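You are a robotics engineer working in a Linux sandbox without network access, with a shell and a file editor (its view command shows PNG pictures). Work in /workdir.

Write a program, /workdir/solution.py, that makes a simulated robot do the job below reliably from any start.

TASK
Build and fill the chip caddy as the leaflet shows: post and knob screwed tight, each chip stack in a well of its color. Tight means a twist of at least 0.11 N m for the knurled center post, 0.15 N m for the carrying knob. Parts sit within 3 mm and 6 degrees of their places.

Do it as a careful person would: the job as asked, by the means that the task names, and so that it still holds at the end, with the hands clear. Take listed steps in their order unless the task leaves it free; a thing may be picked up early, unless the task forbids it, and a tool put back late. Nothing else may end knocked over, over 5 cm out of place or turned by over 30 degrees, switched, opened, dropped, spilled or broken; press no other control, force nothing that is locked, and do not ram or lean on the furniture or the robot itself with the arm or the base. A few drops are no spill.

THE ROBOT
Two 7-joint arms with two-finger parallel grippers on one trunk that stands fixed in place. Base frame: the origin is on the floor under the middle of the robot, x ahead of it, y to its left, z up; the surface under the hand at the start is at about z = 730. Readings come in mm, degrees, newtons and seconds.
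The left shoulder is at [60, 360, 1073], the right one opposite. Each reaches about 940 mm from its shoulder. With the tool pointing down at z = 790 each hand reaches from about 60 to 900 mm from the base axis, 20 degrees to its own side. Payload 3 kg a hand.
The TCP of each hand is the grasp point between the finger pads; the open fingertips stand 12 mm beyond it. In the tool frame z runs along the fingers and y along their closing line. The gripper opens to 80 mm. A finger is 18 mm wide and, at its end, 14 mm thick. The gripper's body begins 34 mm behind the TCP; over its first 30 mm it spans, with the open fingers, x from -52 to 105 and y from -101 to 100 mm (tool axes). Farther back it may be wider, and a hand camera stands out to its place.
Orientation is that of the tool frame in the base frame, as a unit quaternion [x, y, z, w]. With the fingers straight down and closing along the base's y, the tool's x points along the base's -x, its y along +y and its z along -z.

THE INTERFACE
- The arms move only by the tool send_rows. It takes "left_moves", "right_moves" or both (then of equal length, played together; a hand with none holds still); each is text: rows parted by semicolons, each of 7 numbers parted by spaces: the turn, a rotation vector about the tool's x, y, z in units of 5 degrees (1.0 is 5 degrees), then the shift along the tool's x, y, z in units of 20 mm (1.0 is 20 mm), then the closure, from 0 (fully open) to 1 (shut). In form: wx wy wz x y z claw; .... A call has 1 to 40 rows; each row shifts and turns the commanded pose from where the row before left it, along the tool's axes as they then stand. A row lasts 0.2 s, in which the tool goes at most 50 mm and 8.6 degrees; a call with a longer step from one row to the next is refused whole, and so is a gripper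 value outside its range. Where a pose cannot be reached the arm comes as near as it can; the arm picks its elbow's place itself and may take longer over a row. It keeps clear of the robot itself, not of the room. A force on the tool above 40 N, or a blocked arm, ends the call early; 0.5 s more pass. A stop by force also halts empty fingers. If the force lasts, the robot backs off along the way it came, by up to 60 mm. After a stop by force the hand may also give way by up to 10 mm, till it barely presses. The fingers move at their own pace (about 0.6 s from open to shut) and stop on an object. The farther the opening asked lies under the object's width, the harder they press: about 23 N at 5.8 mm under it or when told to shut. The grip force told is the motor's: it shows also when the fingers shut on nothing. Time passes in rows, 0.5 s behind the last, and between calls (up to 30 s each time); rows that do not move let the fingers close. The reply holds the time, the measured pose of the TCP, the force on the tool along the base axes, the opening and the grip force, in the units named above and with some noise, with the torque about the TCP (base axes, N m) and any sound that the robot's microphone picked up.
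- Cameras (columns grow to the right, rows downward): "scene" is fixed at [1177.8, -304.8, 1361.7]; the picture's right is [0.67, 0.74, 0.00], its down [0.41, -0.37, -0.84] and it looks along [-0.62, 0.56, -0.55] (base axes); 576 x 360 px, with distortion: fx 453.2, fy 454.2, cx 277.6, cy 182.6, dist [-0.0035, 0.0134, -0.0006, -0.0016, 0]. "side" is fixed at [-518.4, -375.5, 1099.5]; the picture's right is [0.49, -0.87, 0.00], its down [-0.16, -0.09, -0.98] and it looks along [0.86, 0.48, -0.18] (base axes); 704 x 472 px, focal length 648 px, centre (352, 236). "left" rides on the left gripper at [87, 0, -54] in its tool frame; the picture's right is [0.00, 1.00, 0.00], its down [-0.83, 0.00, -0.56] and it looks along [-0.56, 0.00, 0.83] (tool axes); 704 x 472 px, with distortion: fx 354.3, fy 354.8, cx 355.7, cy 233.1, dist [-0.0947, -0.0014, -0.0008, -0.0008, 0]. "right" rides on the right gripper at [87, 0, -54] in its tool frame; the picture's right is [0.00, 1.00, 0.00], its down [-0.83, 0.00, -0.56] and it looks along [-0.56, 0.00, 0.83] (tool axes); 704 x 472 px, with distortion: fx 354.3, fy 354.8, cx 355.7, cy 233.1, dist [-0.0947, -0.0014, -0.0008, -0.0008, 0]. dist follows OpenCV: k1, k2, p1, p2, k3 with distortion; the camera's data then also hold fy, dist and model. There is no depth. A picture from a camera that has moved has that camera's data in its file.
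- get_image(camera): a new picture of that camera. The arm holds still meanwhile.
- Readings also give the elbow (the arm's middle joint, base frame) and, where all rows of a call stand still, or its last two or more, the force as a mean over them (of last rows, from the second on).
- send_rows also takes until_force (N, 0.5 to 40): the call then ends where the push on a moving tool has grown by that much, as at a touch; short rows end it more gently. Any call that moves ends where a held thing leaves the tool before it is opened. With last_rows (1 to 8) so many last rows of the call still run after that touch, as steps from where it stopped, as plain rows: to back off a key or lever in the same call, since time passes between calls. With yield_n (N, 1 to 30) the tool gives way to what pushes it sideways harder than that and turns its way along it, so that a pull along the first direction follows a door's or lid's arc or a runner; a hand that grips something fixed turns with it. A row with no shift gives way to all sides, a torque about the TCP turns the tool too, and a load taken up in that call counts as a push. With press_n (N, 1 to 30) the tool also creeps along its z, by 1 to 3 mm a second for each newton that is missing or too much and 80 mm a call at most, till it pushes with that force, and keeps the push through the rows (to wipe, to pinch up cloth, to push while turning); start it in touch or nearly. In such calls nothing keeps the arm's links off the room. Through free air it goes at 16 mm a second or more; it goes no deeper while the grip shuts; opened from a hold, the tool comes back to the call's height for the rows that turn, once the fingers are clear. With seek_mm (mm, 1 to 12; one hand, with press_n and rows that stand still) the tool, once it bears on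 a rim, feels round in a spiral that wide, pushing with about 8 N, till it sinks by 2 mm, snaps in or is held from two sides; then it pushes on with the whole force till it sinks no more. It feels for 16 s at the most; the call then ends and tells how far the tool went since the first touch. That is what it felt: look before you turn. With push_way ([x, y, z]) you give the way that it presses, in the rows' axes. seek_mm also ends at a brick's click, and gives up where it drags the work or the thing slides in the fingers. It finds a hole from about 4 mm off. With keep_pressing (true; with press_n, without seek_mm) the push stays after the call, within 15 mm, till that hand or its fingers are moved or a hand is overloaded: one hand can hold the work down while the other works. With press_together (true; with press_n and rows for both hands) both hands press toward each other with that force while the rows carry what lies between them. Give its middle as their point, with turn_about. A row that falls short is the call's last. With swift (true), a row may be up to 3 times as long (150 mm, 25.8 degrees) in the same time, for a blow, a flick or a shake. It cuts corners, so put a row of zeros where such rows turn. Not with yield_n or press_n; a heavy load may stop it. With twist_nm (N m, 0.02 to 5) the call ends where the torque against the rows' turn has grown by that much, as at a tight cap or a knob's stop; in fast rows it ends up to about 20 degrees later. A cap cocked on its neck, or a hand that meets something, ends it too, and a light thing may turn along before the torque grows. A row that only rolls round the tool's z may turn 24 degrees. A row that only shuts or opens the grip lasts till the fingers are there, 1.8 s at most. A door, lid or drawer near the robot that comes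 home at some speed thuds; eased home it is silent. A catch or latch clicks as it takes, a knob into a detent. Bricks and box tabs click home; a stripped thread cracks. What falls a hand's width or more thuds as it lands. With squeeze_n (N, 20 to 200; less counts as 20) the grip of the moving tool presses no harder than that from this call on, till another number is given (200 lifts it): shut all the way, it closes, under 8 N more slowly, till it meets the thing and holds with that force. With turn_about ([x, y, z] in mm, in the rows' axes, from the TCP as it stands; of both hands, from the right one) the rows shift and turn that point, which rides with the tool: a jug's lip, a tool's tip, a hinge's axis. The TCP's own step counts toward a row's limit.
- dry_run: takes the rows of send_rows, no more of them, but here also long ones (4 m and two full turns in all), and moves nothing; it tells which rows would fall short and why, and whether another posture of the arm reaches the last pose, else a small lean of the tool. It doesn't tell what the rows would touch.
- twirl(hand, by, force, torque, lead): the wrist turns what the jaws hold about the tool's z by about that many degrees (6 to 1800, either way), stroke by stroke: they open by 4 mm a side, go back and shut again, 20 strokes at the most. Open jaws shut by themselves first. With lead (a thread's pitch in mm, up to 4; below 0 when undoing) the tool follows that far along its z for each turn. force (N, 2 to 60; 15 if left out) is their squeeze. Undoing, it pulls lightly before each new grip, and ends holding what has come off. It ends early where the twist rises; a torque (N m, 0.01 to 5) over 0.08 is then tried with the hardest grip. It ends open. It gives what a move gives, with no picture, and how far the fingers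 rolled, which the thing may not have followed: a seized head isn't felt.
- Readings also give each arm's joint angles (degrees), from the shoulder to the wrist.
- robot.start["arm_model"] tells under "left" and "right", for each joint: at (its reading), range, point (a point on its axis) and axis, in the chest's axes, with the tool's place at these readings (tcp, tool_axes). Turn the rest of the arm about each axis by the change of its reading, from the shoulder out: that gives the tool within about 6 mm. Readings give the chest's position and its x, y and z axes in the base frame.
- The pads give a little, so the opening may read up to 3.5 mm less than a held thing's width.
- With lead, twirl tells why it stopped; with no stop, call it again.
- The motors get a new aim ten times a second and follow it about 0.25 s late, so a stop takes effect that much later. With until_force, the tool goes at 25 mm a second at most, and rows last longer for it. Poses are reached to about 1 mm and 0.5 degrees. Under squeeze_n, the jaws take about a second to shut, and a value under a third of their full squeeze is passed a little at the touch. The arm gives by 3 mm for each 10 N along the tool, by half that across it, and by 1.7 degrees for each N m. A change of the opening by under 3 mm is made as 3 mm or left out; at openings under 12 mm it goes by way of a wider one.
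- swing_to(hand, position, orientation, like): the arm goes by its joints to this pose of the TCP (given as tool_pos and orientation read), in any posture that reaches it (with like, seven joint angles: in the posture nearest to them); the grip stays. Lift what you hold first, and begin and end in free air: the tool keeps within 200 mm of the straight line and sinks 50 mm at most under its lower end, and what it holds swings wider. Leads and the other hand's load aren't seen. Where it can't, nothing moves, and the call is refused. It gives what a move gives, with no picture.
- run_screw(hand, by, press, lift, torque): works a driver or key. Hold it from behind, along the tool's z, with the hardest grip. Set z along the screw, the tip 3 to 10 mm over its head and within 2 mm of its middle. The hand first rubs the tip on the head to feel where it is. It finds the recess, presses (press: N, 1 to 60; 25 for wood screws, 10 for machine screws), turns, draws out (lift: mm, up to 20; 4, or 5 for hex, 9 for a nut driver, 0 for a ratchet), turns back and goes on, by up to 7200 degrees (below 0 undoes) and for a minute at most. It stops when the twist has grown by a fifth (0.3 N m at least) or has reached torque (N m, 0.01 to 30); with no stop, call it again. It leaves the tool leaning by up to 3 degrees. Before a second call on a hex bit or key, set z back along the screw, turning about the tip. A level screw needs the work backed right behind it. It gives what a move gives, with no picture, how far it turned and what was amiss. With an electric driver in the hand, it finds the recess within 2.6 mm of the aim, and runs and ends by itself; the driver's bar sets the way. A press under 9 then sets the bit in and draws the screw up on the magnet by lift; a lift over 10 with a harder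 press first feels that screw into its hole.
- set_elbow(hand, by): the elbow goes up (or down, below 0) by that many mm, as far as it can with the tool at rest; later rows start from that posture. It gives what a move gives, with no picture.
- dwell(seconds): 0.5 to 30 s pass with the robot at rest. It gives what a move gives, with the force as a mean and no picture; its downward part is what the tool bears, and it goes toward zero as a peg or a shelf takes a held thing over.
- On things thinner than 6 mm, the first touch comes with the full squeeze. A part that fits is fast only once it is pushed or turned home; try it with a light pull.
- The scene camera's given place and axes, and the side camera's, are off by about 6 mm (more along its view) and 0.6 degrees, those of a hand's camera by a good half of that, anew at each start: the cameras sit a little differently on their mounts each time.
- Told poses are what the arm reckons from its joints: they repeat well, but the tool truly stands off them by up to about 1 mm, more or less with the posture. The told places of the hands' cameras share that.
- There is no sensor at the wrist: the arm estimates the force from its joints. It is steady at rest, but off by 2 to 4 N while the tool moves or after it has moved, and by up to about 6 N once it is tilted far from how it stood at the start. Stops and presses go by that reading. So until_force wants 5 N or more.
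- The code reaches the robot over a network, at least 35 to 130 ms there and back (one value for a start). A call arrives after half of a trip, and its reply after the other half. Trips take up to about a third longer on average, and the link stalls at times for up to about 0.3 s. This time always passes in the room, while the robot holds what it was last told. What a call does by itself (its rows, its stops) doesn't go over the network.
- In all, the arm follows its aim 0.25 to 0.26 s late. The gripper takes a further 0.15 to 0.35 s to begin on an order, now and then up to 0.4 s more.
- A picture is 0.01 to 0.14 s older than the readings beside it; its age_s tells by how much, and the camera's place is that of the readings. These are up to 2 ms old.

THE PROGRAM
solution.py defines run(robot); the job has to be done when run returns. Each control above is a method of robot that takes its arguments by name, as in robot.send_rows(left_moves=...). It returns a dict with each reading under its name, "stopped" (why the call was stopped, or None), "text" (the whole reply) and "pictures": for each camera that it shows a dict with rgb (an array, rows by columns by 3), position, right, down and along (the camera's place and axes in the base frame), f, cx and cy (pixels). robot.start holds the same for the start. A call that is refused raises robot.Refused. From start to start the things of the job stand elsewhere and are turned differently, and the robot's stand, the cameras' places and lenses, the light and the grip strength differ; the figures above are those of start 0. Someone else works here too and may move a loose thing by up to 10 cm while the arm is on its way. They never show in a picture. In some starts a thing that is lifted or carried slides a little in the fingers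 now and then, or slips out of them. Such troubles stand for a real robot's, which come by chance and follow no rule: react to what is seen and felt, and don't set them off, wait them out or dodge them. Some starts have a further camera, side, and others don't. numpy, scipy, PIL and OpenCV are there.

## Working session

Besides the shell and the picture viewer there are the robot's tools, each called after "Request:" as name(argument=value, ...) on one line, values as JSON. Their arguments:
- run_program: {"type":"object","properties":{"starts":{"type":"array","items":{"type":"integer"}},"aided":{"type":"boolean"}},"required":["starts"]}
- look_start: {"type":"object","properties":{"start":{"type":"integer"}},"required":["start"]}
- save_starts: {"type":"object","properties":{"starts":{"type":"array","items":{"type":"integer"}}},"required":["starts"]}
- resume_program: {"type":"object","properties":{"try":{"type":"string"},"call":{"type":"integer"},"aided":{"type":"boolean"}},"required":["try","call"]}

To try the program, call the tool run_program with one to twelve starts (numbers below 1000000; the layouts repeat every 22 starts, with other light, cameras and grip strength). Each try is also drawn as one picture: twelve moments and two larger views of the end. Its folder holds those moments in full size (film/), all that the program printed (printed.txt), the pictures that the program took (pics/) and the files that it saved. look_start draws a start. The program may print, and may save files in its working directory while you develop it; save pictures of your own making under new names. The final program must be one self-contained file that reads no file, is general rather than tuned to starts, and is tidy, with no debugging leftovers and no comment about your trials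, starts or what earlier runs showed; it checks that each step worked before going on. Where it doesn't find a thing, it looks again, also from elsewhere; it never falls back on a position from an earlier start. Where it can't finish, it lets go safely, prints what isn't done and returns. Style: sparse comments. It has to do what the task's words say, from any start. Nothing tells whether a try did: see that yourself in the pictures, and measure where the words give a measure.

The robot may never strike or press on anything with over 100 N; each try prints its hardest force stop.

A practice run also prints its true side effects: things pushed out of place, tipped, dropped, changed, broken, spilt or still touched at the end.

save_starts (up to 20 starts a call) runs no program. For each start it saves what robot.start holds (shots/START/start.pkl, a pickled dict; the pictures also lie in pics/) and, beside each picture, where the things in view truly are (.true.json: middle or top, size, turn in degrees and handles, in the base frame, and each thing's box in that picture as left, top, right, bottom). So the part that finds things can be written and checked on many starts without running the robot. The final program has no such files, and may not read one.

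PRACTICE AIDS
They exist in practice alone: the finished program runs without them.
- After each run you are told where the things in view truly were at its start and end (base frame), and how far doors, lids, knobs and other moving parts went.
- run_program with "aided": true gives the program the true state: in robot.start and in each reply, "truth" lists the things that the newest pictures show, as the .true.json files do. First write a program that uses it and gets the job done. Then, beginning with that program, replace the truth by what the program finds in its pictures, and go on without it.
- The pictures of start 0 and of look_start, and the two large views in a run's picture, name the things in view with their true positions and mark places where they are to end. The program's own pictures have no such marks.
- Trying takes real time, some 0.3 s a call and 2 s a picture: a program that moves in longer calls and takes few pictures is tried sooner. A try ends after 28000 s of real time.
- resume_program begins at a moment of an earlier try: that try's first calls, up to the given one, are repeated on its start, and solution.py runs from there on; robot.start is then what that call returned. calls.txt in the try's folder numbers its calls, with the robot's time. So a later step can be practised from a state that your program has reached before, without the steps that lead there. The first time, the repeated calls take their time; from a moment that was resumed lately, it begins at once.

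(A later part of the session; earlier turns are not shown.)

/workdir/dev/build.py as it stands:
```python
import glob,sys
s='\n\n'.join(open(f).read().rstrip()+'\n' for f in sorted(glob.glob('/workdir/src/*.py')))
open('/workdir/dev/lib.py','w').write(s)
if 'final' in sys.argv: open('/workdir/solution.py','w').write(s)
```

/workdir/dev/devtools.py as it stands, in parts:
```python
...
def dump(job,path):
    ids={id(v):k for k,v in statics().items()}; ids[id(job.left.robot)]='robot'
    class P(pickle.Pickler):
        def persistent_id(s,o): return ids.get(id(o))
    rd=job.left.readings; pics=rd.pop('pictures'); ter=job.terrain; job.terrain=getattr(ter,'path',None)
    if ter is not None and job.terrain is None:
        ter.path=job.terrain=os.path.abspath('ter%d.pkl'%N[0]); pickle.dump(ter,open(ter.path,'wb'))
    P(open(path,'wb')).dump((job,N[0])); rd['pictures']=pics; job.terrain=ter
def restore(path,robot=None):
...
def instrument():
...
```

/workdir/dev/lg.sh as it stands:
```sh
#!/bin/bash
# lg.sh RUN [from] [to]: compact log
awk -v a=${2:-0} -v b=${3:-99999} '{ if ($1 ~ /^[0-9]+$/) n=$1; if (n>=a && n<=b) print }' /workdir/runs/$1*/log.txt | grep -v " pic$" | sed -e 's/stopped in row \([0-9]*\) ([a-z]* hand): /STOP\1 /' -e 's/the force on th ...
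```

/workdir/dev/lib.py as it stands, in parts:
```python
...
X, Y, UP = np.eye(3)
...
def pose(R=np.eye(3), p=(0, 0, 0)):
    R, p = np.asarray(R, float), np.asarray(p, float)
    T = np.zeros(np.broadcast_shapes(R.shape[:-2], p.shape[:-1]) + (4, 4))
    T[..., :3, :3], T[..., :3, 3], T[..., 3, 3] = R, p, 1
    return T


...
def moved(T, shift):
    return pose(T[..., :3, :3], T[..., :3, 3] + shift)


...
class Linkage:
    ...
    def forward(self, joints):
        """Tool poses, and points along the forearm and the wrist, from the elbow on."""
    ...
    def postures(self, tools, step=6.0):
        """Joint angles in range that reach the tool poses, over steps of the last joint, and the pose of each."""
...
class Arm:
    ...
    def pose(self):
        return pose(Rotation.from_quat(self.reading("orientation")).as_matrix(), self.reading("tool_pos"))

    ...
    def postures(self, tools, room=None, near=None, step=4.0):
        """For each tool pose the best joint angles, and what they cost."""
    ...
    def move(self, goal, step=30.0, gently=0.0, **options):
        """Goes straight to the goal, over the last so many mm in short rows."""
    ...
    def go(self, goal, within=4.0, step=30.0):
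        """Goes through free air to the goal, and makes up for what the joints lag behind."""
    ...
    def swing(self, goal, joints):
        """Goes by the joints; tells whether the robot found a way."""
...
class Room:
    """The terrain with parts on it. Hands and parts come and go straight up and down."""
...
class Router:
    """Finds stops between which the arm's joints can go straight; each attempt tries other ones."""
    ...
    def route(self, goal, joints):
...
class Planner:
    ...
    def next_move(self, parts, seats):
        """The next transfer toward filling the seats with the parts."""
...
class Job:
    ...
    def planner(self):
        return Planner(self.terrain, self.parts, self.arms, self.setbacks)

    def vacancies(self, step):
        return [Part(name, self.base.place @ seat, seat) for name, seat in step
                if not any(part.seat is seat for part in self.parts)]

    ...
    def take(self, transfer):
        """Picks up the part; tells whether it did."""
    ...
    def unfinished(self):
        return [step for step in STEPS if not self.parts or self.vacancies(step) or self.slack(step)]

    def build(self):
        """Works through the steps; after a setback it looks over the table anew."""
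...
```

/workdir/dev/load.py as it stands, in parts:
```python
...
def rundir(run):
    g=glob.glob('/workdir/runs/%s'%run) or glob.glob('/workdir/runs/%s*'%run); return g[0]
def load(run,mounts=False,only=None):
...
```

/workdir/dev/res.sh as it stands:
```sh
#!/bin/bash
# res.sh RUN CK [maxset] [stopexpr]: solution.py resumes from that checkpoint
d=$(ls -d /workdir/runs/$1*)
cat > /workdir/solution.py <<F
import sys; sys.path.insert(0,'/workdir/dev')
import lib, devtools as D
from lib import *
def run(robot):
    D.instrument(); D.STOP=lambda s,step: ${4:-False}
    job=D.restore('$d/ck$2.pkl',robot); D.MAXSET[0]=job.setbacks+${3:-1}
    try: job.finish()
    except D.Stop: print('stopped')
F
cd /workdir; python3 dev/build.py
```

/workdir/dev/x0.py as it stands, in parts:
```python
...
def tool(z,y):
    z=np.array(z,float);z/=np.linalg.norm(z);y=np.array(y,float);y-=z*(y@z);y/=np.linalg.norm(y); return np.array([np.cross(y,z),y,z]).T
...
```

```bash
cd /workdir/dev; export OMP_NUM_THREADS=1 OPENBLAS_NUM_THREADS=1
time (timeout 570 python3 t_plan.py 24 26 41 33 > /tmp/a.txt 2>&1 & timeout 570 python3 t_plan.py 38 43 22 36 > /tmp/b.txt 2>&1; wait); cat /tmp/a.txt /tmp/b.txt
```

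```text
== 24
   pillar [ 698. -114.  738.] t89 r c6.6 lean100 h34 tilts 9/10 -> [ 476. -132.  737.] t90 13s
   pillar [ 476. -132.  737.] t90 r c8.9 lean64 h37 tilts 26/64 -> [ 476. -132.  756.] t0 10s
   white stack [ 609. -150.  751.] t89 l c6.5 lean-60 h76 tilts 29/60 -> seat 0s
   green stack [853.  16. 781.] t0 l c6.8 lean25 h76 tilts 25/25 -> seat 5s
    pos:2.5l pil:0.8l pil:1.4l pil:1.5l pil:1.9l pla:1.3l dec:1.2l dec:2.2l red:1.0l whi:2.3l red:3.2l blu:1.4l blu:2.1l gre:3.8l kno:3.3l 38s
== 26
   post [671. -97. 742.] t90 l c10.7 lean75 h47 tilts 15/75 -> seat 2s
   white stack [745.  -5. 781.] t0 l c1.9 lean0 h70 tilts 0/0 -> [524.  48. 781.] t0 16s
   green stack [796.  56. 781.] t0 l c2.3 lean-15 h70 tilts 15/15 -> [488. -84. 772.] t0 18s
   pillar [862.   0. 756.] t0 l c7.3 lean38 h37 tilts 38/38 -> seat 3s
   pillar [690. -59. 740.] t99 r c18.5 lean76 h37 tilts 9/76 -> [608. -24. 765.] t0 8s
   red stack [917. 133. 750.] t90 l c7.4 lean-64 h76 tilts 26/64 -> [404.  12. 781.] t0 8s
   knob [831. -62. 751.] t70 r c5.6 lean100 h54 tilts 31/20 -> [344.  12. 755.] t80 6s
    pil:0.8l pil:0.9l pil:1.9l pla:1.3l dec:1.4l dec:2.6l whi:0.5l red:1.2l whi:2.0l red:0.7l gre:1.0l gre:1.2l blu:3.8l blu:4.5l kno:2.7l 71s
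== 41
   post [701.  26. 752.] t89 r c15.0 lean75 h58 tilts 14/75 -> seat 7s
   pillar [699. -67. 738.] t90 l c6.8 lean-100 h34 tilts 10/10 -> [548.   0. 747.] t90 14s
   pillar [548.   0. 747.] t90 l c8.3 lean64 h30 tilts 26/64 -> seat 5s
   white stack [843. 251. 781.] t0 l c2.4 lean15 h70 tilts 15/15 -> [548.  36. 781.] t0 13s
   red stack [825. 149. 781.] t0 l c2.3 lean-15 h54 tilts 15/15 -> [284. -84. 772.] t0 11s
   deck [319. 348. 746.] t86 l c7.4 lean75 h58 tilts 13/75 -> [368.  36. 784.] t0 6s
   blue stack [ 636. -102.  751.] t90 r c9.3 lean-58 h76 tilts 32/58 -> seat 10s
    pil:0.8l pil:0.8l pil:4.5l pla:1.3l dec:2.8r dec:0.6l whi:0.6l red:0.6l red:1.2l whi:1.6l gre:1.3l blu:1.8l gre:5.1l kno:4.2l 76s
== 33
   post [756. -36. 743.] t88 r c7.0 lean-82 h12 tilts 9/8 -> [488. -84. 742.] t90 12s
   post [488. -84. 742.] t90 l c6.5 lean70 h47 tilts 20/70 -> seat 5s
   pillar [651. -60. 737.] t91 r c8.8 lean70 h37 tilts 21/70 -> seat 3s
   blue stack [925. 312. 750.] t90 l c8.8 lean70 h76 tilts 20/70 -> [464.  36. 780.] t0 8s
   knob [857. -45. 751.] t69 l c18.2 lean38 h54 tilts 36/38 -> seat 3s
    pil:1.2l pil:1.6l pil:2.1l pla:1.3l dec:1.3l dec:2.5l red:1.3l whi:1.5l whi:2.1l red:2.2l blu:1.3l gre:1.4l gre:5.3l blu:1.4l 39s
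== 38
   post [628.  59. 743.] t88 r c8.4 lean115 h18 tilts 27/25 -> [416.  12. 742.] t90 16s
   post [416.  12. 742.] t90 l c6.4 lean75 h47 tilts 15/75 -> seat 0s
   pillar [746.  38. 737.] t90 r c10.0 lean70 h37 tilts 20/70 -> seat 6s
   knob [612. 115. 758.] t88 l c7.0 lean115 h27 tilts 27/35 -> [344. 120. 755.] t80 7s
    pil:0.8l pil:1.4l pil:1.6l pla:1.8l dec:1.4l dec:2.2l red:1.1l whi:1.4l whi:1.9l red:1.9l gre:1.1l blu:2.0l gre:2.1l blu:4.8l kno:3.4l 37s
== 43
   post [506. -58. 742.] t90 l c16.8 lean76 h58 tilts 14/76 -> seat 2s
   pillar [597. -22. 746.] t91 l c11.5 lean60 h34 tilts 29/60 -> seat 1s
   white stack [ 790. -106.  750.] t90 r c12.2 lean60 h76 tilts 30/60 -> seat 8s
   blue stack [931. 308. 750.] t90 l c12.8 lean58 h76 tilts 32/58 -> seat 14s
   knob [875.   0. 751.] t70 r c6.5 lean-30 h51 tilts 40/30 -> seat 0s
    pil:1.1l pil:1.2l pil:2.3l pla:1.3l dec:1.3l dec:3.0l red:1.5l whi:2.0l red:2.2l blu:1.3l gre:1.3l gre:5.6l 34s
== 22
   knob [670.  77. 758.] t89 l c11.2 lean64 h54 tilts 26/64 -> seat 2s
    pos:5.2l pil:1.2l pil:2.7l pil:2.8l pil:3.1l pla:1.5l dec:4.0l dec:1.4l red:1.1l whi:1.4l red:2.1l whi:2.5l gre:1.3l blu:2.3l blu:4.1l gre:5.7l 12s
== 36
   post [635. -39. 751.] t90 l c12.0 lean82 h58 tilts 24/82 -> seat 5s
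   pillar [843. -21. 765.] t0 r c12.5 lean70 h37 tilts 70/70 -> seat 4s
   white stack [915. 223. 763.] t71 l c4.7 lean-82 h54 tilts 27/8 -> [344.  24. 759.] t90 16s
   white stack [344.  24. 759.] t90 r c6.6 lean-45 h76 tilts 45/45 -> seat 0s
   blue stack [809. 361. 774.] t45 l c6.6 lean70 h42 tilts 25/70 -> [404.  24. 781.] t0 8s
   knob [522. -44. 749.] t91 l c7.6 lean64 h54 tilts 27/64 -> seat 1s
    pil:0.7l pil:1.5l pil:1.5l pla:1.4l dec:2.9l dec:2.9l whi:1.5l red:2.3l red:2.4l blu:1.4l gre:1.9l gre:4.1l blu:1.4l 44s
real	3m43.299s
user	5m43.215s
sys	0m5.747s
```

```bash
cd /workdir; ls runs | tail -8; ls runs/0{14,20,21}_start22/ter*.pkl; python3 - <<'E'
import sys,glob,pickle; sys.path.insert(0,'/workdir/dev'); import lib
f=pickle.load(open('/workdir/dev/ter22.pkl','rb')).firm
for p in glob.glob('/workdir/runs/*_start22/ter*.pkl'):
    t=pickle.load(open(p,'rb')); t.firm=f; pickle.dump(t,open(p,'wb')); print(p)
E
dev/res.sh 021 452 2; cat solution.py
cat > dev/full.sh <<'E'
#!/bin/bash
# full.sh [maxset] [stopexpr]: solution.py runs the whole job with logging
cat > /workdir/solution.py <<F
import sys; sys.path.insert(0,'/workdir/dev')
import lib, devtools as D
from lib import *
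def run(robot):
    D.instrument(); D.STOP=lambda s,step: ${2:-False}; D.MAXSET[0]=${1:-4}
    try: lib.run(robot)
    except D.Stop: print('stopped')
F
cd /workdir; python3 dev/build.py
E
chmod +x dev/full.sh
```

```text
015_start22
016_start22
017_start22
018_start22
019_start22
020_start22
021_start22
022_start22
runs/014_start22/ter50.pkl
runs/020_start22/ter210.pkl
runs/021_start22/ter414.pkl
/workdir/runs/014_start22/ter50.pkl
/workdir/runs/021_start22/ter414.pkl
/workdir/runs/020_start22/ter210.pkl
/workdir/runs/022_start22/ter502.pkl
import sys; sys.path.insert(0,'/workdir/dev')
import lib, devtools as D
from lib import *
def run(robot):
    D.instrument(); D.STOP=lambda s,step: False
    job=D.restore('/workdir/runs/021_start22/ck452.pkl',robot); D.MAXSET[0]=job.setbacks+2
    try: job.finish()
    except D.Stop: print('stopped')
```

Request:
resume_program(try="021_start22", call=452)

```text
start 22: the program ran to its end; ended at 891 s after 156 calls; force stops 0; side effects: cc deck0 is still touched; picture: runs/023_start22/film.png
truly, at the start (base frame, mm): caddy base middle [588.0, 255.0, 755.0], turned 0.0 degrees; brass pillar middle [779.0, 6.0, 755.0], turned 14.0 degrees; brass pillar middle [650.0, 22.0, 764.0], turned 4.0 degrees; brass pillar middle [740.0, 20.0, 764.0], turned -178.0 degrees; brass pillar middle [743.0, 82.0, 764.0], turned 49.0 degrees; guide plate middle [370.0, 127.0, 751.0], turned 0.0 degrees; white chip stack middle [852.0, 267.0, 780.0], turned -54.0 degrees; red chip stack middle [751.0, 343.0, 780.0], turned 47.0 degrees; green chip stack middle [855.0, 96.0, 780.0], turned 84.0 degrees; blue chip stack middle [751.0, 199.0, 780.0], turned 141.0 degrees; white chip stack middle [751.0, 127.0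, 780.0], turned -172.0 degrees; red chip stack middle [824.0, 199.0, 780.0], turned -125.0 degrees; green chip stack middle [751.0, 271.0, 780.0], turned -78.0 degrees; blue chip stack middle [857.0, 367.0, 780.0], turned -3.0 degrees; purple card deck middle [295.0, 358.0, 783.0], turned 157.0 degrees; purple card deck middle [411.0, 320.0, 783.0], turned 0.0 degrees
truly, at the end (base frame, mm): caddy base middle [587.0, 255.0, 755.0], turned 13.0 degrees; brass pillar middle [509.0, 201.0, 778.0], turned -150.0 degrees; brass pillar middle [641.0, 177.0, 778.0], turned -126.0 degrees; brass pillar middle [533.0, 333.0, 778.0], turned -133.0 degrees; guide plate middle [587.0, 255.0, 808.0], turned -167.0 degrees; white chip stack middle [852.0, 267.0, 780.0], turned -54.0 degrees; red chip stack middle [751.0, 343.0, 780.0], turned 47.0 degrees; green chip stack middle [855.0, 96.0, 780.0], turned 84.0 degrees; blue chip stack middle [751.0, 199.0, 780.0], turned 141.0 degrees; white chip stack middle [751.0, 127.0, 780.0], turned -172.0 degrees; red chip stack middle [824.0, 199.0, 780.0], turned -125.0 degrees; green chip stack middle [751.0, 271.0, 780.0], turned -78.0 degrees; blue chip stack middle [857.0, 367.0, 780.0], turned -3.0 degrees; purple card deck middle [294.0, 359.0, 884.0], turned 157.0 degrees; purple card deck middle [580.0, 284.0, 795.0], turned 13.0 degrees; knurled center post middle [587.0, 255.0, 796.0], turned -138.0 degrees
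Setback: there is no clear way for the left hand.
Setback: there is no clear way for the left hand.
Setback: there is no clear way for the left hand.
stopped
```

```bash
cd /workdir; W=200 dev/lg.sh 023 | head -70; cat runs/023*/printed.txt
```

```text
CHECKPOINT 452 clock 1
TAKE deck [296.3 358.1 784.6] tilt0 left cost4.5 lean0 h80 tilts 15/15 -> seat [593.3 224.9 795.9]
 453 l swing n0 t674 p=[296.2 357.1 893.7] F=[0.9, -2.3, -0.6] w=79.9/0.1 (5s)
 there deck True q0.78 col0.87 c=[295.8 357.9 784.6] tilt0.0 moved=[-0.5 -0.2 -0. ] 1.0deg err=[-0.8 0.1 -1.6]
 455 l n1 t676 p=[295.7 356.6 893.1] F=[0.1, -1.2, 0.5] w=67.8/0.2 (1s)
 456 l n20 U t680 p=[295.7 357.5 822.8] F=[0.4, 0.0, -0.6] w=67.8/0.1 (5s)
 457 l n1 t681 p=[295.6 357.5 822.8] F=[-1.0, -0.8, -0.7] w=57.8/20.6 (2s)
 458 l n4 t683 p=[295.2 357.9 858.3] F=[1.4, -1.7, -2.1] w=57.8/21.6 (2s)
 load deck True q0.85 col0.71 c=[295.3 357.5 818.3] tilt0.3 moved=[-0.1 -0.8 -1.8] 0.3deg err=[ -0.3 0.5 -35.3]
 460 l n2 t684 p=[296.1 357.2 910.6] F=[-0.3, -2.5, -1.7] w=57.8/20.9 (2s)
 460 l swing n0 t684 p=[296.1 357.2 910.6] F=[-0.3, -2.5, -1.7] w=57.8/20.9 swing_to was refused: it found no way there; nothing moved (2s)
 460 l swing n0 t684 p=[296.1 357.2 910.6] F=[-0.3, -2.5, -1.7] w=57.8/20.9 swing_to was refused: it found no way there; nothing moved (2s)
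 460 l swing n0 t684 p=[296.1 357.2 910.6] F=[-0.3, -2.5, -1.7] w=57.8/20.9 swing_to was refused: it found no way there; nothing moved (1s)
 460 l swing n0 t684 p=[296.1 357.2 910.6] F=[-0.3, -2.5, -1.7] w=57.8/20.9 swing_to was refused: it found no way there; nothing moved (1s)
TROUBLE there is no clear way for the left hand ['advance', 'put', 'travel']
 460 l swing n0 t684 p=[296.1 357.2 910.6] F=[-0.3, -2.5, -1.7] w=57.8/20.9 swing_to was refused: it found no way there; nothing moved (1s)
 460 l swing n0 t684 p=[296.1 357.2 910.6] F=[-0.3, -2.5, -1.7] w=57.8/20.9 swing_to was refused: it found no way there; nothing moved (1s)
 460 l swing n0 t684 p=[296.1 357.2 910.6] F=[-0.3, -2.5, -1.7] w=57.8/20.9 swing_to was refused: it found no way there; nothing moved (1s)
 460 l swing n0 t684 p=[296.1 357.2 910.6] F=[-0.3, -2.5, -1.7] w=57.8/20.9 swing_to was refused: it found no way there; nothing moved (1s)
 461 l n40 U t689 p=[295.6 357.2 822.6] F=[0.4, -0.7, 0.3] w=57.8/20.9 STOP19 touch (10s)
 462 l n24 U t690 p=[295.6 357.1 822.6] F=[0.2, 0.9, -0.5] w=57.8/21.3 STOP2 touch (3s)
 463 l n1 t691 p=[295.6 357.1 822.6] F=[0.2, 0.9, -1.8] w=64.0/0.1 (3s)
 464 l n6 t693 p=[295. 357.2 912.1] F=[0.7, -0.6, -1.9] w=64.0/0.1 (2s)
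 465 l n1 t694 p=[294.9 357.2 912.3] F=[0.5, -0.1, -0.7] w=79.9/0.0 (1s)
 466 l swing n0 t698 p=[ 375.2 329.5 1061.6] F=[0.7, -1.7, -0.6] w=79.9/0.1 (6s)
 468 l swing n0 t700 p=[ 374.8 198.8 1061.7] F=[1.3, 1.2, -1.3] w=79.9/0.0 (1s)
 470 l swing n0 t701 p=[ 374.7 69.2 1061.7] F=[1.6, -0.1, 1.4] w=79.9/0.0 (1s)
 472 l swing n0 t703 p=[ 545.3 -20.3 1062.1] F=[1.0, 0.3, 0.6] w=79.9/0.1 (3s)
 474 l swing n0 t705 p=[ 544.8 99.1 1061.3] F=[0.5, -1.4, 0.3] w=79.9/0.1 (3s)
 476 l swing n0 t707 p=[ 545. 219.9 1061.9] F=[0.8, -1.0, -0.5] w=79.9/0.1 (2s)
 478 l swing n0 t709 p=[ 545.2 340.6 1061.5] F=[1.8, -0.6, 1.1] w=79.9/0.1 (3s)
 480 l swing n0 t712 p=[ 704.7 328.8 1062.6] F=[0.6, -0.7, -0.1] w=79.9/0.0 (3s)
 482 l swing n0 t714 p=[ 704.6 208.8 1061.5] F=[0.5, -0.5, 0.7] w=79.9/0.0 (1s)
 484 l swing n0 t715 p=[ 705.2 89.6 1061.9] F=[0.0, 0.6, -0.6] w=79.9/0.2 (2s)
 486 l swing n0 t720 p=[ 824.6 129.8 1044.7] F=[-0.6, 0.0, -1.0] w=79.9/0.0 (6s)
 488 l swing n0 t721 p=[ 824.7 240.7 1045.2] F=[1.0, -0.8, -1.3] w=79.9/0.1 (1s)
 490 l swing n0 t723 p=[ 824.6 349. 1045. ] F=[0.2, -1.7, -0.3] w=79.9/0.0 (2s)
 492 l swing n0 t729 p=[587. 226. 950.7] F=[-0.5, -0.3, 0.7] w=79.9/0.1 (6s)
 494 l swing n0 t731 p=[628.6 254.3 947. ] F=[0.4, -0.4, 0.4] w=79.9/0.1 (3s)
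 496 l swing n0 t734 p=[522.9 254.1 935.1] F=[1.9, -0.2, -0.9] w=79.9/0.1 (4s)
 498 l swing n0 t736 p=[571.2 187.4 936.3] F=[-0.5, 0.5, 0.0] w=79.9/0.0 (2s)
 500 l swing n0 t739 p=[ 329.5 359.5 1290.5] F=[0.9, -0.9, -0.2] w=79.9/0.0 (4s)
 501 r swing n0 t743 p=[573. 197.3 945. ] F=[-0.8, -0.4, -3.7] w=79.9/0.0 (5s)
 503 r swing n0 t744 p=[521.5 208.2 934.8] F=[-1.3, 0.4, -1.7] w=79.9/0.1 (2s)
 505 r swing n0 t747 p=[570.7 170.5 941. ] F=[0.0, 2.5, -1.4] w=79.9/0.0 (3s)
 507 r swing n0 t749 p=[ 566.9 -112.6 1005.5] F=[1.1, 1.5, -1.1] w=79.9/0.0 (2s)
 509 r swing n0 t751 p=[ 727.1 -112.7 1004.9] F=[-0.2, -0.6, -1.6] w=79.9/0.1 (2s)
 511 r swing n0 t756 p=[ 813.6 -115.4 997. ] F=[-1.0, -0.5, -1.6] w=79.9/0.0 (6s)
 513 r swing n0 t757 p=[813.8 -5.4 996.8] F=[0.1, 0.2, -1.4] w=79.9/0.0 (2s)
CHECKPOINT 514 clock 168
TAKE deck [295.7 357.9 784.6] tilt0 left cost4.9 lean0 h75 tilts 15/15 -> seat [593.5 225.2 796.1]
 515 r swing n0 t771 p=[ 380.1 -450.1 1100.1] F=[1.0, 0.4, 0.0] w=79.9/0.1 (15s)
 516 l swing n0 t773 p=[ 425.8 107.6 1121.9] F=[-2.2, -1.2, -1.6] w=79.9/0.1 (3s)
 517 l swing n0 t778 p=[295.9 356.9 911.4] F=[0.3, -0.2, -0.4] w=79.9/0.2 (6s)
 518 l n2 t779 p=[294.7 357.1 888.9] F=[1.1, 0.6, 0.2] w=79.9/0.0 (1s)
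 there deck True q0.79 col0.88 c=[295.5 358.1 784.6] tilt0.0 moved=[-0.1 0.2 0. ] 0.3deg err=[-0.5 -0.1 -1.6]
 520 l n1 t781 p=[294.9 357.2 887.9] F=[-0.1, -0.4, -1.3] w=67.8/0.0 (2s)
 521 l n20 U t785 p=[295.3 357.6 818.1] F=[-0.2, -0.1, 0.0] w=67.8/0.1 (4s)
 522 l n1 t786 p=[295.3 357.5 818.2] F=[-0.5, -2.2, -0.1] w=57.8/21.2 (3s)
 523 l n4 t788 p=[295.1 357.2 852.9] F=[-0.7, -2.7, -2.5] w=57.8/21.1 (3s)
 load deck True q0.86 col0.70 c=[295.1 357.6 817.5] tilt0.2 moved=[-0.3 -0.2 -1.8] 0.2deg err=[ -0.1 0.4 -34.5]
 525 l n2 t789 p=[295.1 357.5 911.2] F=[0.8, -1.9, -0.4] w=57.8/20.7 (2s)
 525 l swing n0 t789 p=[295.1 357.5 911.2] F=[0.8, -1.9, -0.4] w=57.8/20.7 swing_to was refused: it found no way there; nothing moved (1s)
 525 l swing n0 t789 p=[295.1 357.5 911.2] F=[0.8, -1.9, -0.4] w=57.8/20.7 swing_to was refused: it found no way there; nothing moved (1s)
 525 l swing n0 t789 p=[295.1 357.5 911.2] F=[0.8, -1.9, -0.4] w=57.8/20.7 swing_to was refused: it found no way there; nothing moved (1s)
 525 l swing n0 t789 p=[295.1 357.5 911.2] F=[0.8, -1.9, -0.4] w=57.8/20.7 swing_to was refused: it found no way there; nothing moved (1s)
TROUBLE there is no clear way for the left hand ['advance', 'put', 'travel']
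 525 l swing n0 t789 p=[295.1 357.5 911.2] F=[0.8, -1.9, -0.4] w=57.8/20.7 swing_to was refused: it found no way there; nothing moved (1s)
 525 l swing n0 t789 p=[295.1 357.5 911.2] F=[0.8, -1.9, -0.4] w=57.8/20.7 swing_to was refused: it found no way there; nothing moved (0s)
 525 l swing n0 t789 p=[295.1 357.5 911.2] F=[0.8, -1.9, -0.4] w=57.8/20.7 swing_to was refused: it found no way there; nothing moved (1s)
Setback: there is no clear way for the left hand.
Setback: there is no clear way for the left hand.
Setback: there is no clear way for the left hand.
stopped
```

```bash
cd /workdir; sed -n 450,470p runs/023*/calls.txt | cut -c1-420; grep -n "refus" runs/023*/calls.txt | head -3; ls runs/023*/; cat dev/t_trav.py
```

```text
450 668.3 s send_rows
451 669.3 s send_rows
452 669.3 s get_image
453 674.3 s swing_to
454 674.3 s get_image
455 675.7 s send_rows
456 680.2 s send_rows
457 681.4 s send_rows
458 682.8 s send_rows
459 682.8 s get_image
460 683.9 s send_rows
461 689.1 s send_rows
462 690.0 s send_rows
463 691.2 s send_rows
464 692.9 s send_rows
465 693.9 s send_rows
466 698.4 s swing_to
467 698.5 s get_image
468 699.6 s swing_to
469 699.6 s get_image
470 700.8 s swing_to
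calls.txt
ck452.pkl
ck514.pkl
ck577.pkl
film
film.png
fits.jsonl
log.txt
pics
printed.txt
solution.py
ter514.pkl
ter577.pkl
views.jsonl
from load import *
from lib import *
import devtools as D,time
job=D.restore(rundir('021')+'/ck452.pkl')
step=job.unfinished()[0]; seats=job.vacancies(step)
t=job.planner.next_move([p for p in job.parts if p.seat is None and p.name=='deck'],seats)
arm=t.arm; print(t.pick_joints,t.put_joints,arm.joints)
room=Room(job.terrain,job.parts)
for a in range(4):
    R=Router(arm,room,job.ground,a); g=(moved(t.pick,70*UP),t.pick_joints)
    t0=time.time(); r=R.route(*g)
    print(time.time()-t0,t.cost,arm.side)
    for s in r or []: print('  ',s.tool[:3,3],s.joints)
```

```bash
cd /workdir; W=200 dev/lg.sh 021 414 452 | grep -v "^ *[0-9]* . pic" | head -50; grep -h -o "refused: [^(]*" runs/*/log.txt | sort | uniq -c; cat > dev/t_trav.py <<'E'
from load import *
from lib import *
import devtools as D,time
job=D.restore(rundir('023')+'/ck452.pkl')
step=job.unfinished()[0]; seats=job.vacancies(step)
t=job.planner.next_move([p for p in job.parts if p.seat is None and p.name=='deck'],seats)
arm=t.arm; print(t.pick_joints,t.put_joints,arm.joints); print(t.pick, t.put)
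j,c=arm.postures(moved(t.pick,88*UP)[None],None,t.pick_joints,2); print(j,c); print(arm.linkage.low,arm.linkage.high)
print(arm.linkage.forward(j)[1])
E
cd dev; python3 t_trav.py
```

```text
 there plate False q0.02 col0.47 c=[368.8 133. 752.1] tilt0.0 moved=[0. 0. 0.] 0.0deg err=[ 1.2 -6. -1.1]
 seated plate False q0.11 col0.10 c=[586.5 254.3 806.5] tilt1.4 moved=[-0.7 0.1 -0.5] 1.4deg err=[-216.5 -127.3 -55.5]
CHECKPOINT 414 clock 883
TAKE plate [359.8 181.2 752.1] tilt0 left cost2.5 lean0 h16 tilts 0/0 -> seat [587.2 254.1 807. ]
 415 r swing n0 t605 p=[ 379.6 -450.7 1099.8] F=[-1.9, -0.5, -0.9] w=79.9/0.2 (17s)
 416 l swing n0 t608 p=[359.9 180.6 910.7] F=[0.1, -1.8, 1.0] w=79.9/0.1 (4s)
 417 l n5 t610 p=[359.3 181.1 830.2] F=[0.2, -1.5, 0.0] w=79.9/0.1 (2s)
 there plate True q0.65 col0.71 c=[359.7 180.7 752. ] tilt0.0 moved=[-0. -0.4 -0. ] 0.1deg err=[ 10.3 -53.7 -1. ]
 419 l n1 t612 p=[360.2 180.7 830.2] F=[1.7, -0.2, 0.8] w=32.4/0.2 (2s)
 420 l n20 U t616 p=[360.2 180.8 759.8] F=[-0.3, -0.9, 0.2] w=31.6/0.0 (7s)
 421 l n1 t617 p=[360.2 180.8 759.7] F=[-1.2, -0.8, 1.0] w=23.8/21.3 (5s)
 422 l n4 t618 p=[359.8 180.6 794.1] F=[-1.6, -0.4, -1.4] w=23.8/20.5 (5s)
 load plate True q0.74 col0.80 c=[359. 180.1 785.8] tilt0.0 moved=[-0.3 -0.4 -0.7] 0.1deg err=[ 11. -53.1 -34.8]
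 424 l n3 t620 p=[359. 180.5 881. ] F=[1.1, -1.4, -2.5] w=23.8/21.0 (4s)
 425 l swing n0 t625 p=[587.1 254.3 881. ] F=[-0.6, -2.2, -1.6] w=23.8/21.8 (13s)
 426 l n1 t625 p=[587.3 254. 868.9] F=[-0.7, -0.3, -1.7] w=23.8/21.2 (3s)
 load plate True q0.70 col0.73 c=[587.4 255.3 860.4] tilt0.3 moved=[ 0.2 0.4 -0.3] 0.2deg err=[-217.4 -128.3 -109.4]
 caddy base True q0.68 col0.43 c=[586.8 253.9 755.9] tilt0.0 moved=[-0.4 -0.2 -0.6] 0.0deg err=[ 0.2 1.1 -0.9]
 428 l n1 t626 p=[586.8 252.6 853.3] F=[-0.3, 0.8, -1.1] w=23.8/20.8 (2s)
 429 l n27 U t632 p=[587.3 253.6 816.6] F=[0.1, 1.0, 0.7] w=23.8/20.7 STOP26 touch (15s)
 LOWER True off=[0.6 0.5 1.9]
 430 l n1 t634 p=[587.3 253.5 816.6] F=[-0.7, -0.1, -0.6] w=29.7/0.0 (4s)
 431 l n5 t635 p=[586.8 253.3 886. ] F=[1.4, 0.0, -0.7] w=29.7/0.0 (2s)
 432 l n1 t637 p=[586.8 253.1 886.1] F=[1.3, -0.1, -0.5] w=79.9/0.1 (2s)
 caddy plate True q0.63 col0.75 c=[587.3 254.5 808.8] tilt0.2 moved=[-0.1 0. 0.4] 0.0deg err=[-217.3 -127.5 -57.8]
 seated plate True q0.62 col0.75 c=[587.3 254.5 808.9] tilt0.1 moved=[0.5 0.6 2. ] 0.1deg err=[-217.3 -127.5 -57.9]
CHECKPOINT 433 clock 977
TAKE deck [411.8 319.8 784.6] tilt0 left cost1.9 lean0 h80 tilts 15/15 -> seat [580.4 282.9 796. ]
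 434 l n6 t639 p=[ 586.8 252.3 1062.1] F=[-1.6, -0.2, -1.8] w=79.9/0.0 (3s)
 435 l swing n0 t641 p=[ 411.4 320.9 1060.7] F=[0.8, -0.6, 0.9] w=79.9/0.1 (3s)
 436 l n9 t643 p=[411.5 321.9 894. ] F=[-1.0, -2.4, 0.0] w=79.9/0.0 (3s)
 there deck True q0.65 col0.78 c=[411.9 319.6 784.6] tilt0.0 moved=[ 0. -0.2 0. ] 0.2deg err=[-0.9 0.4 -1.6]
 438 l n1 t645 p=[412.1 319.8 893.8] F=[-1.0, -0.9, -0.9] w=68.0/0.0 (2s)
 439 l n20 U t649 p=[411.9 320.3 822.1] F=[0.1, -2.0, 0.4] w=68.0/0.0 (6s)
 440 l n1 t651 p=[411.9 320.3 822.1] F=[0.0, -2.0, 0.3] w=57.8/20.8 (6s)
 441 l n4 t652 p=[411.4 320.6 857.3] F=[1.8, -0.4, -3.0] w=57.8/20.7 (3s)
 load deck True q0.82 col0.67 c=[411. 320.2 818.1] tilt0.0 moved=[-0.3 0.2 -1.7] 0.2deg err=[ 0. -0.2 -35.1]
 443 l n4 t654 p=[411.9 320.8 951.1] F=[2.7, -1.4, -1.8] w=57.8/20.7 (3s)
 444 l swing n0 t655 p=[580.2 283.6 950.7] F=[1.0, -0.3, -1.5] w=57.8/21.2 (4s)
 445 l n3 t656 p=[580.3 284. 903.4] F=[-1.3, 0.0, 0.0] w=57.8/20.5 (3s)
 load deck True q0.87 col0.74 c=[580.4 283.7 864.1] tilt0.4 moved=[ 0.2 0.6 -0.1] 0.4deg err=[-169.4 36.3 -81.1]
 caddy plate True q0.66 col0.64 c=[587.6 254.6 808.5] tilt0.1 moved=[ 0.3 0.1 -0.4] 0.0deg err=[-217.6 -127.6 -57.5]
 447 l n1 t657 p=[580.5 284.1 887.8] F=[-1.5, -1.3, -0.2] w=57.8/20.5 (3s)
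 448 l n36 U t665 p=[580.5 283.8 833.9] F=[-1.3, -0.2, 4.6] w=57.8/21.1 (25s)
 LOWER True off=[-0.2 -0.3 -1. ]
 449 l n1 t667 p=[580.6 283.8 834. ] F=[0.2, -0.2, -0.2] w=63.7/0.0 (7s)
 450 l n5 t668 p=[580.4 284.2 901.7] F=[2.3, -1.6, 0.2] w=63.7/0.0 (2s)
 451 l n1 t669 p=[580.4 284.3 901.7] F=[2.1, -1.6, 0.4] w=79.9/0.2 (2s)
 caddy plate True q0.64 col0.66 c=[587.5 254.5 808.8] tilt0.1 moved=[-0.1 -0.1 0.2] 0.0deg err=[-217.5 -127.5 -57.8]
 seated deck True q0.87 col0.74 c=[580.7 283.3 796. ] tilt0.1 moved=[0.1 0.3 0.2] 0.4deg err=[-169.7 36.7 -13. ]
     21 refused: it found no way there; nothing moved  
      2 refused: it found no way there; nothing moved ['advance', 'put', 'travel', 'swing', 'call']
      2 refused: it found no way there; nothing moved ['taken'] 
[ -91.4  -25.6   92.3  162.7 -130.9  -15.5   21. ] [ 25.9  22.7 -12.  128.9  41.   27.9  81. ] [  8.9  10.3  -2.4 134.4  26.8  33.3  87.1]
[[  0.4   0.9   0.1 296. ]
 [  0.9  -0.4   0.2 357.3]
 [  0.3  -0.   -1.  823.5]
 [  0.    0.    0.    1. ]] [[  0.2  -1.    0.1 593.1]
 [ -0.9  -0.2  -0.3 225.8]
 [  0.3  -0.   -1.  834.7]
 [  0.    0.    0.    1. ]]
[[ -61.2  -28.    64.6  157.9 -157.7  -30.8   49. ]] [7.2]
[-164.  -99. -164.    6. -164.  -33. -209.] [164.  99. 164. 174. 164. 179. 119.]
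[[[  69.1  221.3 1368.7]
  [ 184.5  265.7 1271.8]
  [ 271.   299.  1199.1]
  [ 314.3  315.6 1162.7]
  [ 357.6  332.3 1126.4]
  [ 280.2  321.8 1056.4]
  [ 273.9  307.6 1114.3]
  [ 269.7  298.2 1153. ]]]
```

View /workdir/runs/023_start22/film.png

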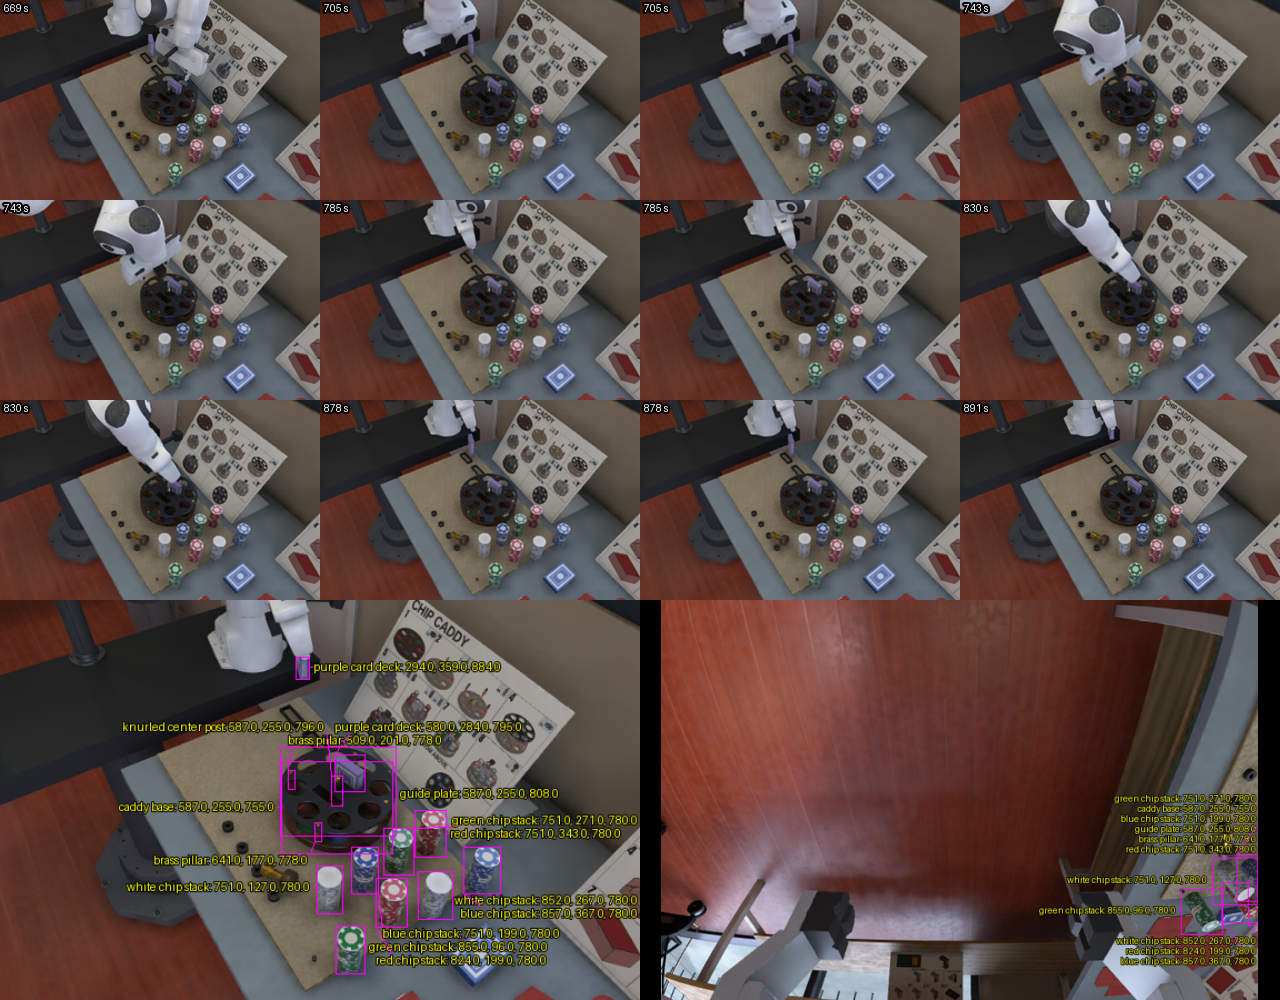

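```bash
cd /workdir; grep -B2 -h "refused" runs/0{14,15,16,17,18,19,20,21,22}*/log.txt | cut -c1-160 | head -20; cat > solution.py <<'E'
import sys; sys.path.insert(0,'/workdir/dev')
import lib, devtools as D
from lib import *
def run(robot):
    D.instrument()
    job=D.restore('/workdir/runs/021_start22/ck452.pkl',robot)
    step=job.unfinished()[0]; seats=job.vacancies(step)
    t=job.planner.next_move([p for p in job.parts if p.seat is None and p.name=='deck'],seats)
    job.take(t); arm=t.arm
    arm.go(moved(arm.pose,52*UP)); print('joints',arm.joints)
    room=Room(job.terrain,[p for p in job.parts if p is not arm.load])
    for a in range(4):
        for s in Router(arm,room,job.ground,a).route(moved(t.put,68*UP),t.put_joints) or []: print(a,s.tool[:3,3],s.joints)
    def sw(goal,j=None):
        if j is None: j=arm.postures(goal[None],None,arm.joints,2)[0][0]
        ok=arm.swing(goal,j); print('swing',goal[:3,3],j,ok,arm.joints); return ok
    far=moved(t.put,120*UP)
    p0=arm.pose
    sw(moved(p0,(0,0,5)))
    sw(moved(p0,(20,0,5)))
    sw(moved(p0,(0,-40,10)))
    sw(moved(p0,(60,-60,20)))
    if not sw(far,t.put_joints):
        for k in range(4):
            arm.move(moved(arm.pose,(25,-30,15))); print('rows',arm.pose[:3,3],arm.joints)
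            if sw(far,t.put_joints): break
E
```

```text
 85 l pic
   load post True q0.93 col0.85 c=[520.9  56.5 786.1] tilt89.5 moved=[ 1.5  0.3 -0.4] 0.6deg err=
 85 l swing n0  t147 p=[519.2  56.5 797. ] F=[-0.1, -0.6, -3.0] w=23.0/42.4 swing_to was refused: it found no way there; nothing moved ['taken'] (1s)
TROUBLE swing_to was refused: it found no way there; nothing moved ['advance', 'put', 'travel', 'swing', 'call']
 85 l swing n0  t147 p=[519.2  56.5 797. ] F=[-0.1, -0.6, -3.0] w=23.0/42.4 swing_to was refused: it found no way there; nothing moved ['taken'] (1s)
--
   load post True q0.89 col0.95 c=[536.3 197.6 807.4] tilt90.7 moved=[-0.3  1.7  0.3] 0.4deg err=
 120 l send_ n2  t216 p=[537.  197.9 855.8] F=[-2.2, 1.0, -0.8] w=22.8/20.2   (2s)
 120 l swing n0  t216 p=[537.  197.9 855.8] F=[-2.2, 1.0, -0.8] w=22.8/20.2 swing_to was refused: it found no way there; nothing moved  (1s)
TROUBLE swing_to was refused: it found no way there; nothing moved ['advance', 'put', 'travel', 'swing', 'call']
```

Request:
resume_program(try="021_start22", call=452)

```text
start 22: the program ran to its end; ended at 691 s after 21 calls; force stops 0; side effects: cc deck0 is still touched; picture: runs/024_start22/film.png
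truly, at the start (base frame, mm): caddy base middle [588.0, 255.0, 755.0], turned 0.0 degrees; brass pillar middle [779.0, 6.0, 755.0], turned 14.0 degrees; brass pillar middle [650.0, 22.0, 764.0], turned 4.0 degrees; brass pillar middle [740.0, 20.0, 764.0], turned -178.0 degrees; brass pillar middle [743.0, 82.0, 764.0], turned 49.0 degrees; guide plate middle [370.0, 127.0, 751.0], turned 0.0 degrees; white chip stack middle [852.0, 267.0, 780.0], turned -54.0 degrees; red chip stack middle [751.0, 343.0, 780.0], turned 47.0 degrees; green chip stack middle [855.0, 96.0, 780.0], turned 84.0 degrees; blue chip stack middle [751.0, 199.0, 780.0], turned 141.0 degrees; white chip stack middle [751.0, 127.0, 780.0], turned -172.0 degrees; red chip stack middle [824.0, 199.0, 780.0], turned -125.0 degrees; green chip stack middle [751.0, 271.0, 780.0], turned -78.0 degrees; blue chip stack middle [857.0, 367.0, 780.0], turned -3.0 degrees; purple card deck middle [295.0, 358.0, 783.0], turned 157.0 degrees; purple card deck middle [411.0, 320.0, 783.0], turned 0.0 degrees
truly, at the end (base frame, mm): caddy base middle [587.0, 255.0, 755.0], turned 13.0 degrees; brass pillar middle [509.0, 201.0, 778.0], turned -150.0 degrees; brass pillar middle [641.0, 177.0, 778.0], turned -126.0 degrees; brass pillar middle [533.0, 333.0, 778.0], turned -133.0 degrees; guide plate middle [587.0, 255.0, 808.0], turned -167.0 degrees; white chip stack middle [852.0, 267.0, 780.0], turned -54.0 degrees; red chip stack middle [751.0, 343.0, 780.0], turned 47.0 degrees; green chip stack middle [855.0, 96.0, 780.0], turned 84.0 degrees; blue chip stack middle [751.0, 199.0, 780.0], turned 141.0 degrees; white chip stack middle [751.0, 127.0, 780.0], turned -172.0 degrees; red chip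 stack middle [824.0, 199.0, 780.0], turned -125.0 degrees; green chip stack middle [751.0, 271.0, 780.0], turned -78.0 degrees; blue chip stack middle [857.0, 367.0, 780.0], turned -3.0 degrees; purple card deck middle [306.0, 307.0, 879.0], turned 157.0 degrees; purple card deck middle [580.0, 284.0, 795.0], turned 13.0 degrees; knurled center post middle [587.0, 255.0, 796.0], turned -138.0 degrees
joints [ -65.8  -33.5   65.9  159.5 -147.3  -32.6   37.5]
0 [296.  356.  911.1] [ -61.5  -28.4   64.7  158.  -156.6  -30.9   49. ]
0 [593.1 225.8 951.1] [ 39.7   8.6 -28.2 129.6  28.2  40.   93. ]
1 [296.  356.  911.1] [ -61.5  -28.4   64.7  158.  -156.6  -30.9   49. ]
1 [593.1 225.8 951.1] [ 39.7   8.6 -28.2 129.6  28.2  40.   93. ]
2 [296.  356.  911.1] [ -61.5  -28.4   64.7  158.  -156.6  -30.9   49. ]
2 [ 522.3  199.5 1137.3] [  5.3 -12.8  12.7 122.7   3.   69.9  87. ]
2 [ 593.1  225.8 1061.1] [  9.6  -1.8   1.  124.1  17.4  53.  103. ]
3 [296.  356.  911.1] [ -61.5  -28.4   64.7  158.  -156.6  -30.9   49. ]
3 [607.1 158.8 990.6] [ 12.3  11.    8.2 116.9  -2.   52.2  87. ]
3 [ 593.1  225.8 1061.1] [  9.6  -1.8   1.  124.1  17.4  53.  103. ]
swing [296.  356.  913.8] [ -59.3  -27.    63.6  157.6 -160.   -30.9   53. ] True [ -60.8  -28.6   64.1  157.9 -157.   -31.4   49.3]
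swing [316.  356.  913.8] [ -65.6  -24.8   69.7  153.9 -161.7  -30.9   55. ] True [ -67.3  -27.1   69.9  154.3 -157.4  -31.5   49.8]
swing [296.  316.  918.8] [0. 0. 0. 0. 0. 0. 0.] True [ -53.3  -25.4   68.5  155.  -163.7  -33.    67.1]
swing [356.  296.  928.8] [ 41.8 -33.  -29.1 170.7 -44.3  46.  -63. ] False [ -53.3  -25.4   68.5  155.  -163.7  -33.    67.1]
swing [593.1 225.8 954.7] [ 25.9  22.7 -12.  128.9  41.   27.9  81. ] False [ -53.3  -25.4   68.5  155.  -163.7  -33.    67.1]
rows [298.1 313.7 917.3] [ -53.2  -25.5   68.5  154.7 -163.2  -32.9   67.1]
swing [593.1 225.8 954.7] [ 25.9  22.7 -12.  128.9  41.   27.9  81. ] False [ -53.2  -25.5   68.5  154.7 -163.2  -32.9   67.1]
rows [300.6 312.2 916.8] [ -54.2  -25.3   69.6  154.2 -163.2  -33.    67.3]
swing [593.1 225.8 954.7] [ 25.9  22.7 -12.  128.9  41.   27.9  81. ] False [ -54.2  -25.3   69.6  154.2 -163.2  -33.    67.3]
rows [303.2 308.7 917.6] [ -54.   -25.4   69.7  153.9 -162.8  -32.9   67.4]
swing [593.1 225.8 954.7] [ 25.9  22.7 -12.  128.9  41.   27.9  81. ] False [ -54.   -25.4   69.7  153.9 -162.8  -32.9   67.4]
rows [305.3 306.6 917.4] [ -54.8  -25.3   70.8  153.4 -162.7  -33.    67.7]
swing [593.1 225.8 954.7] [ 25.9  22.7 -12.  128.9  41.   27.9  81. ] False [ -54.8  -25.3   70.8  153.4 -162.7  -33.    67.7]
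```

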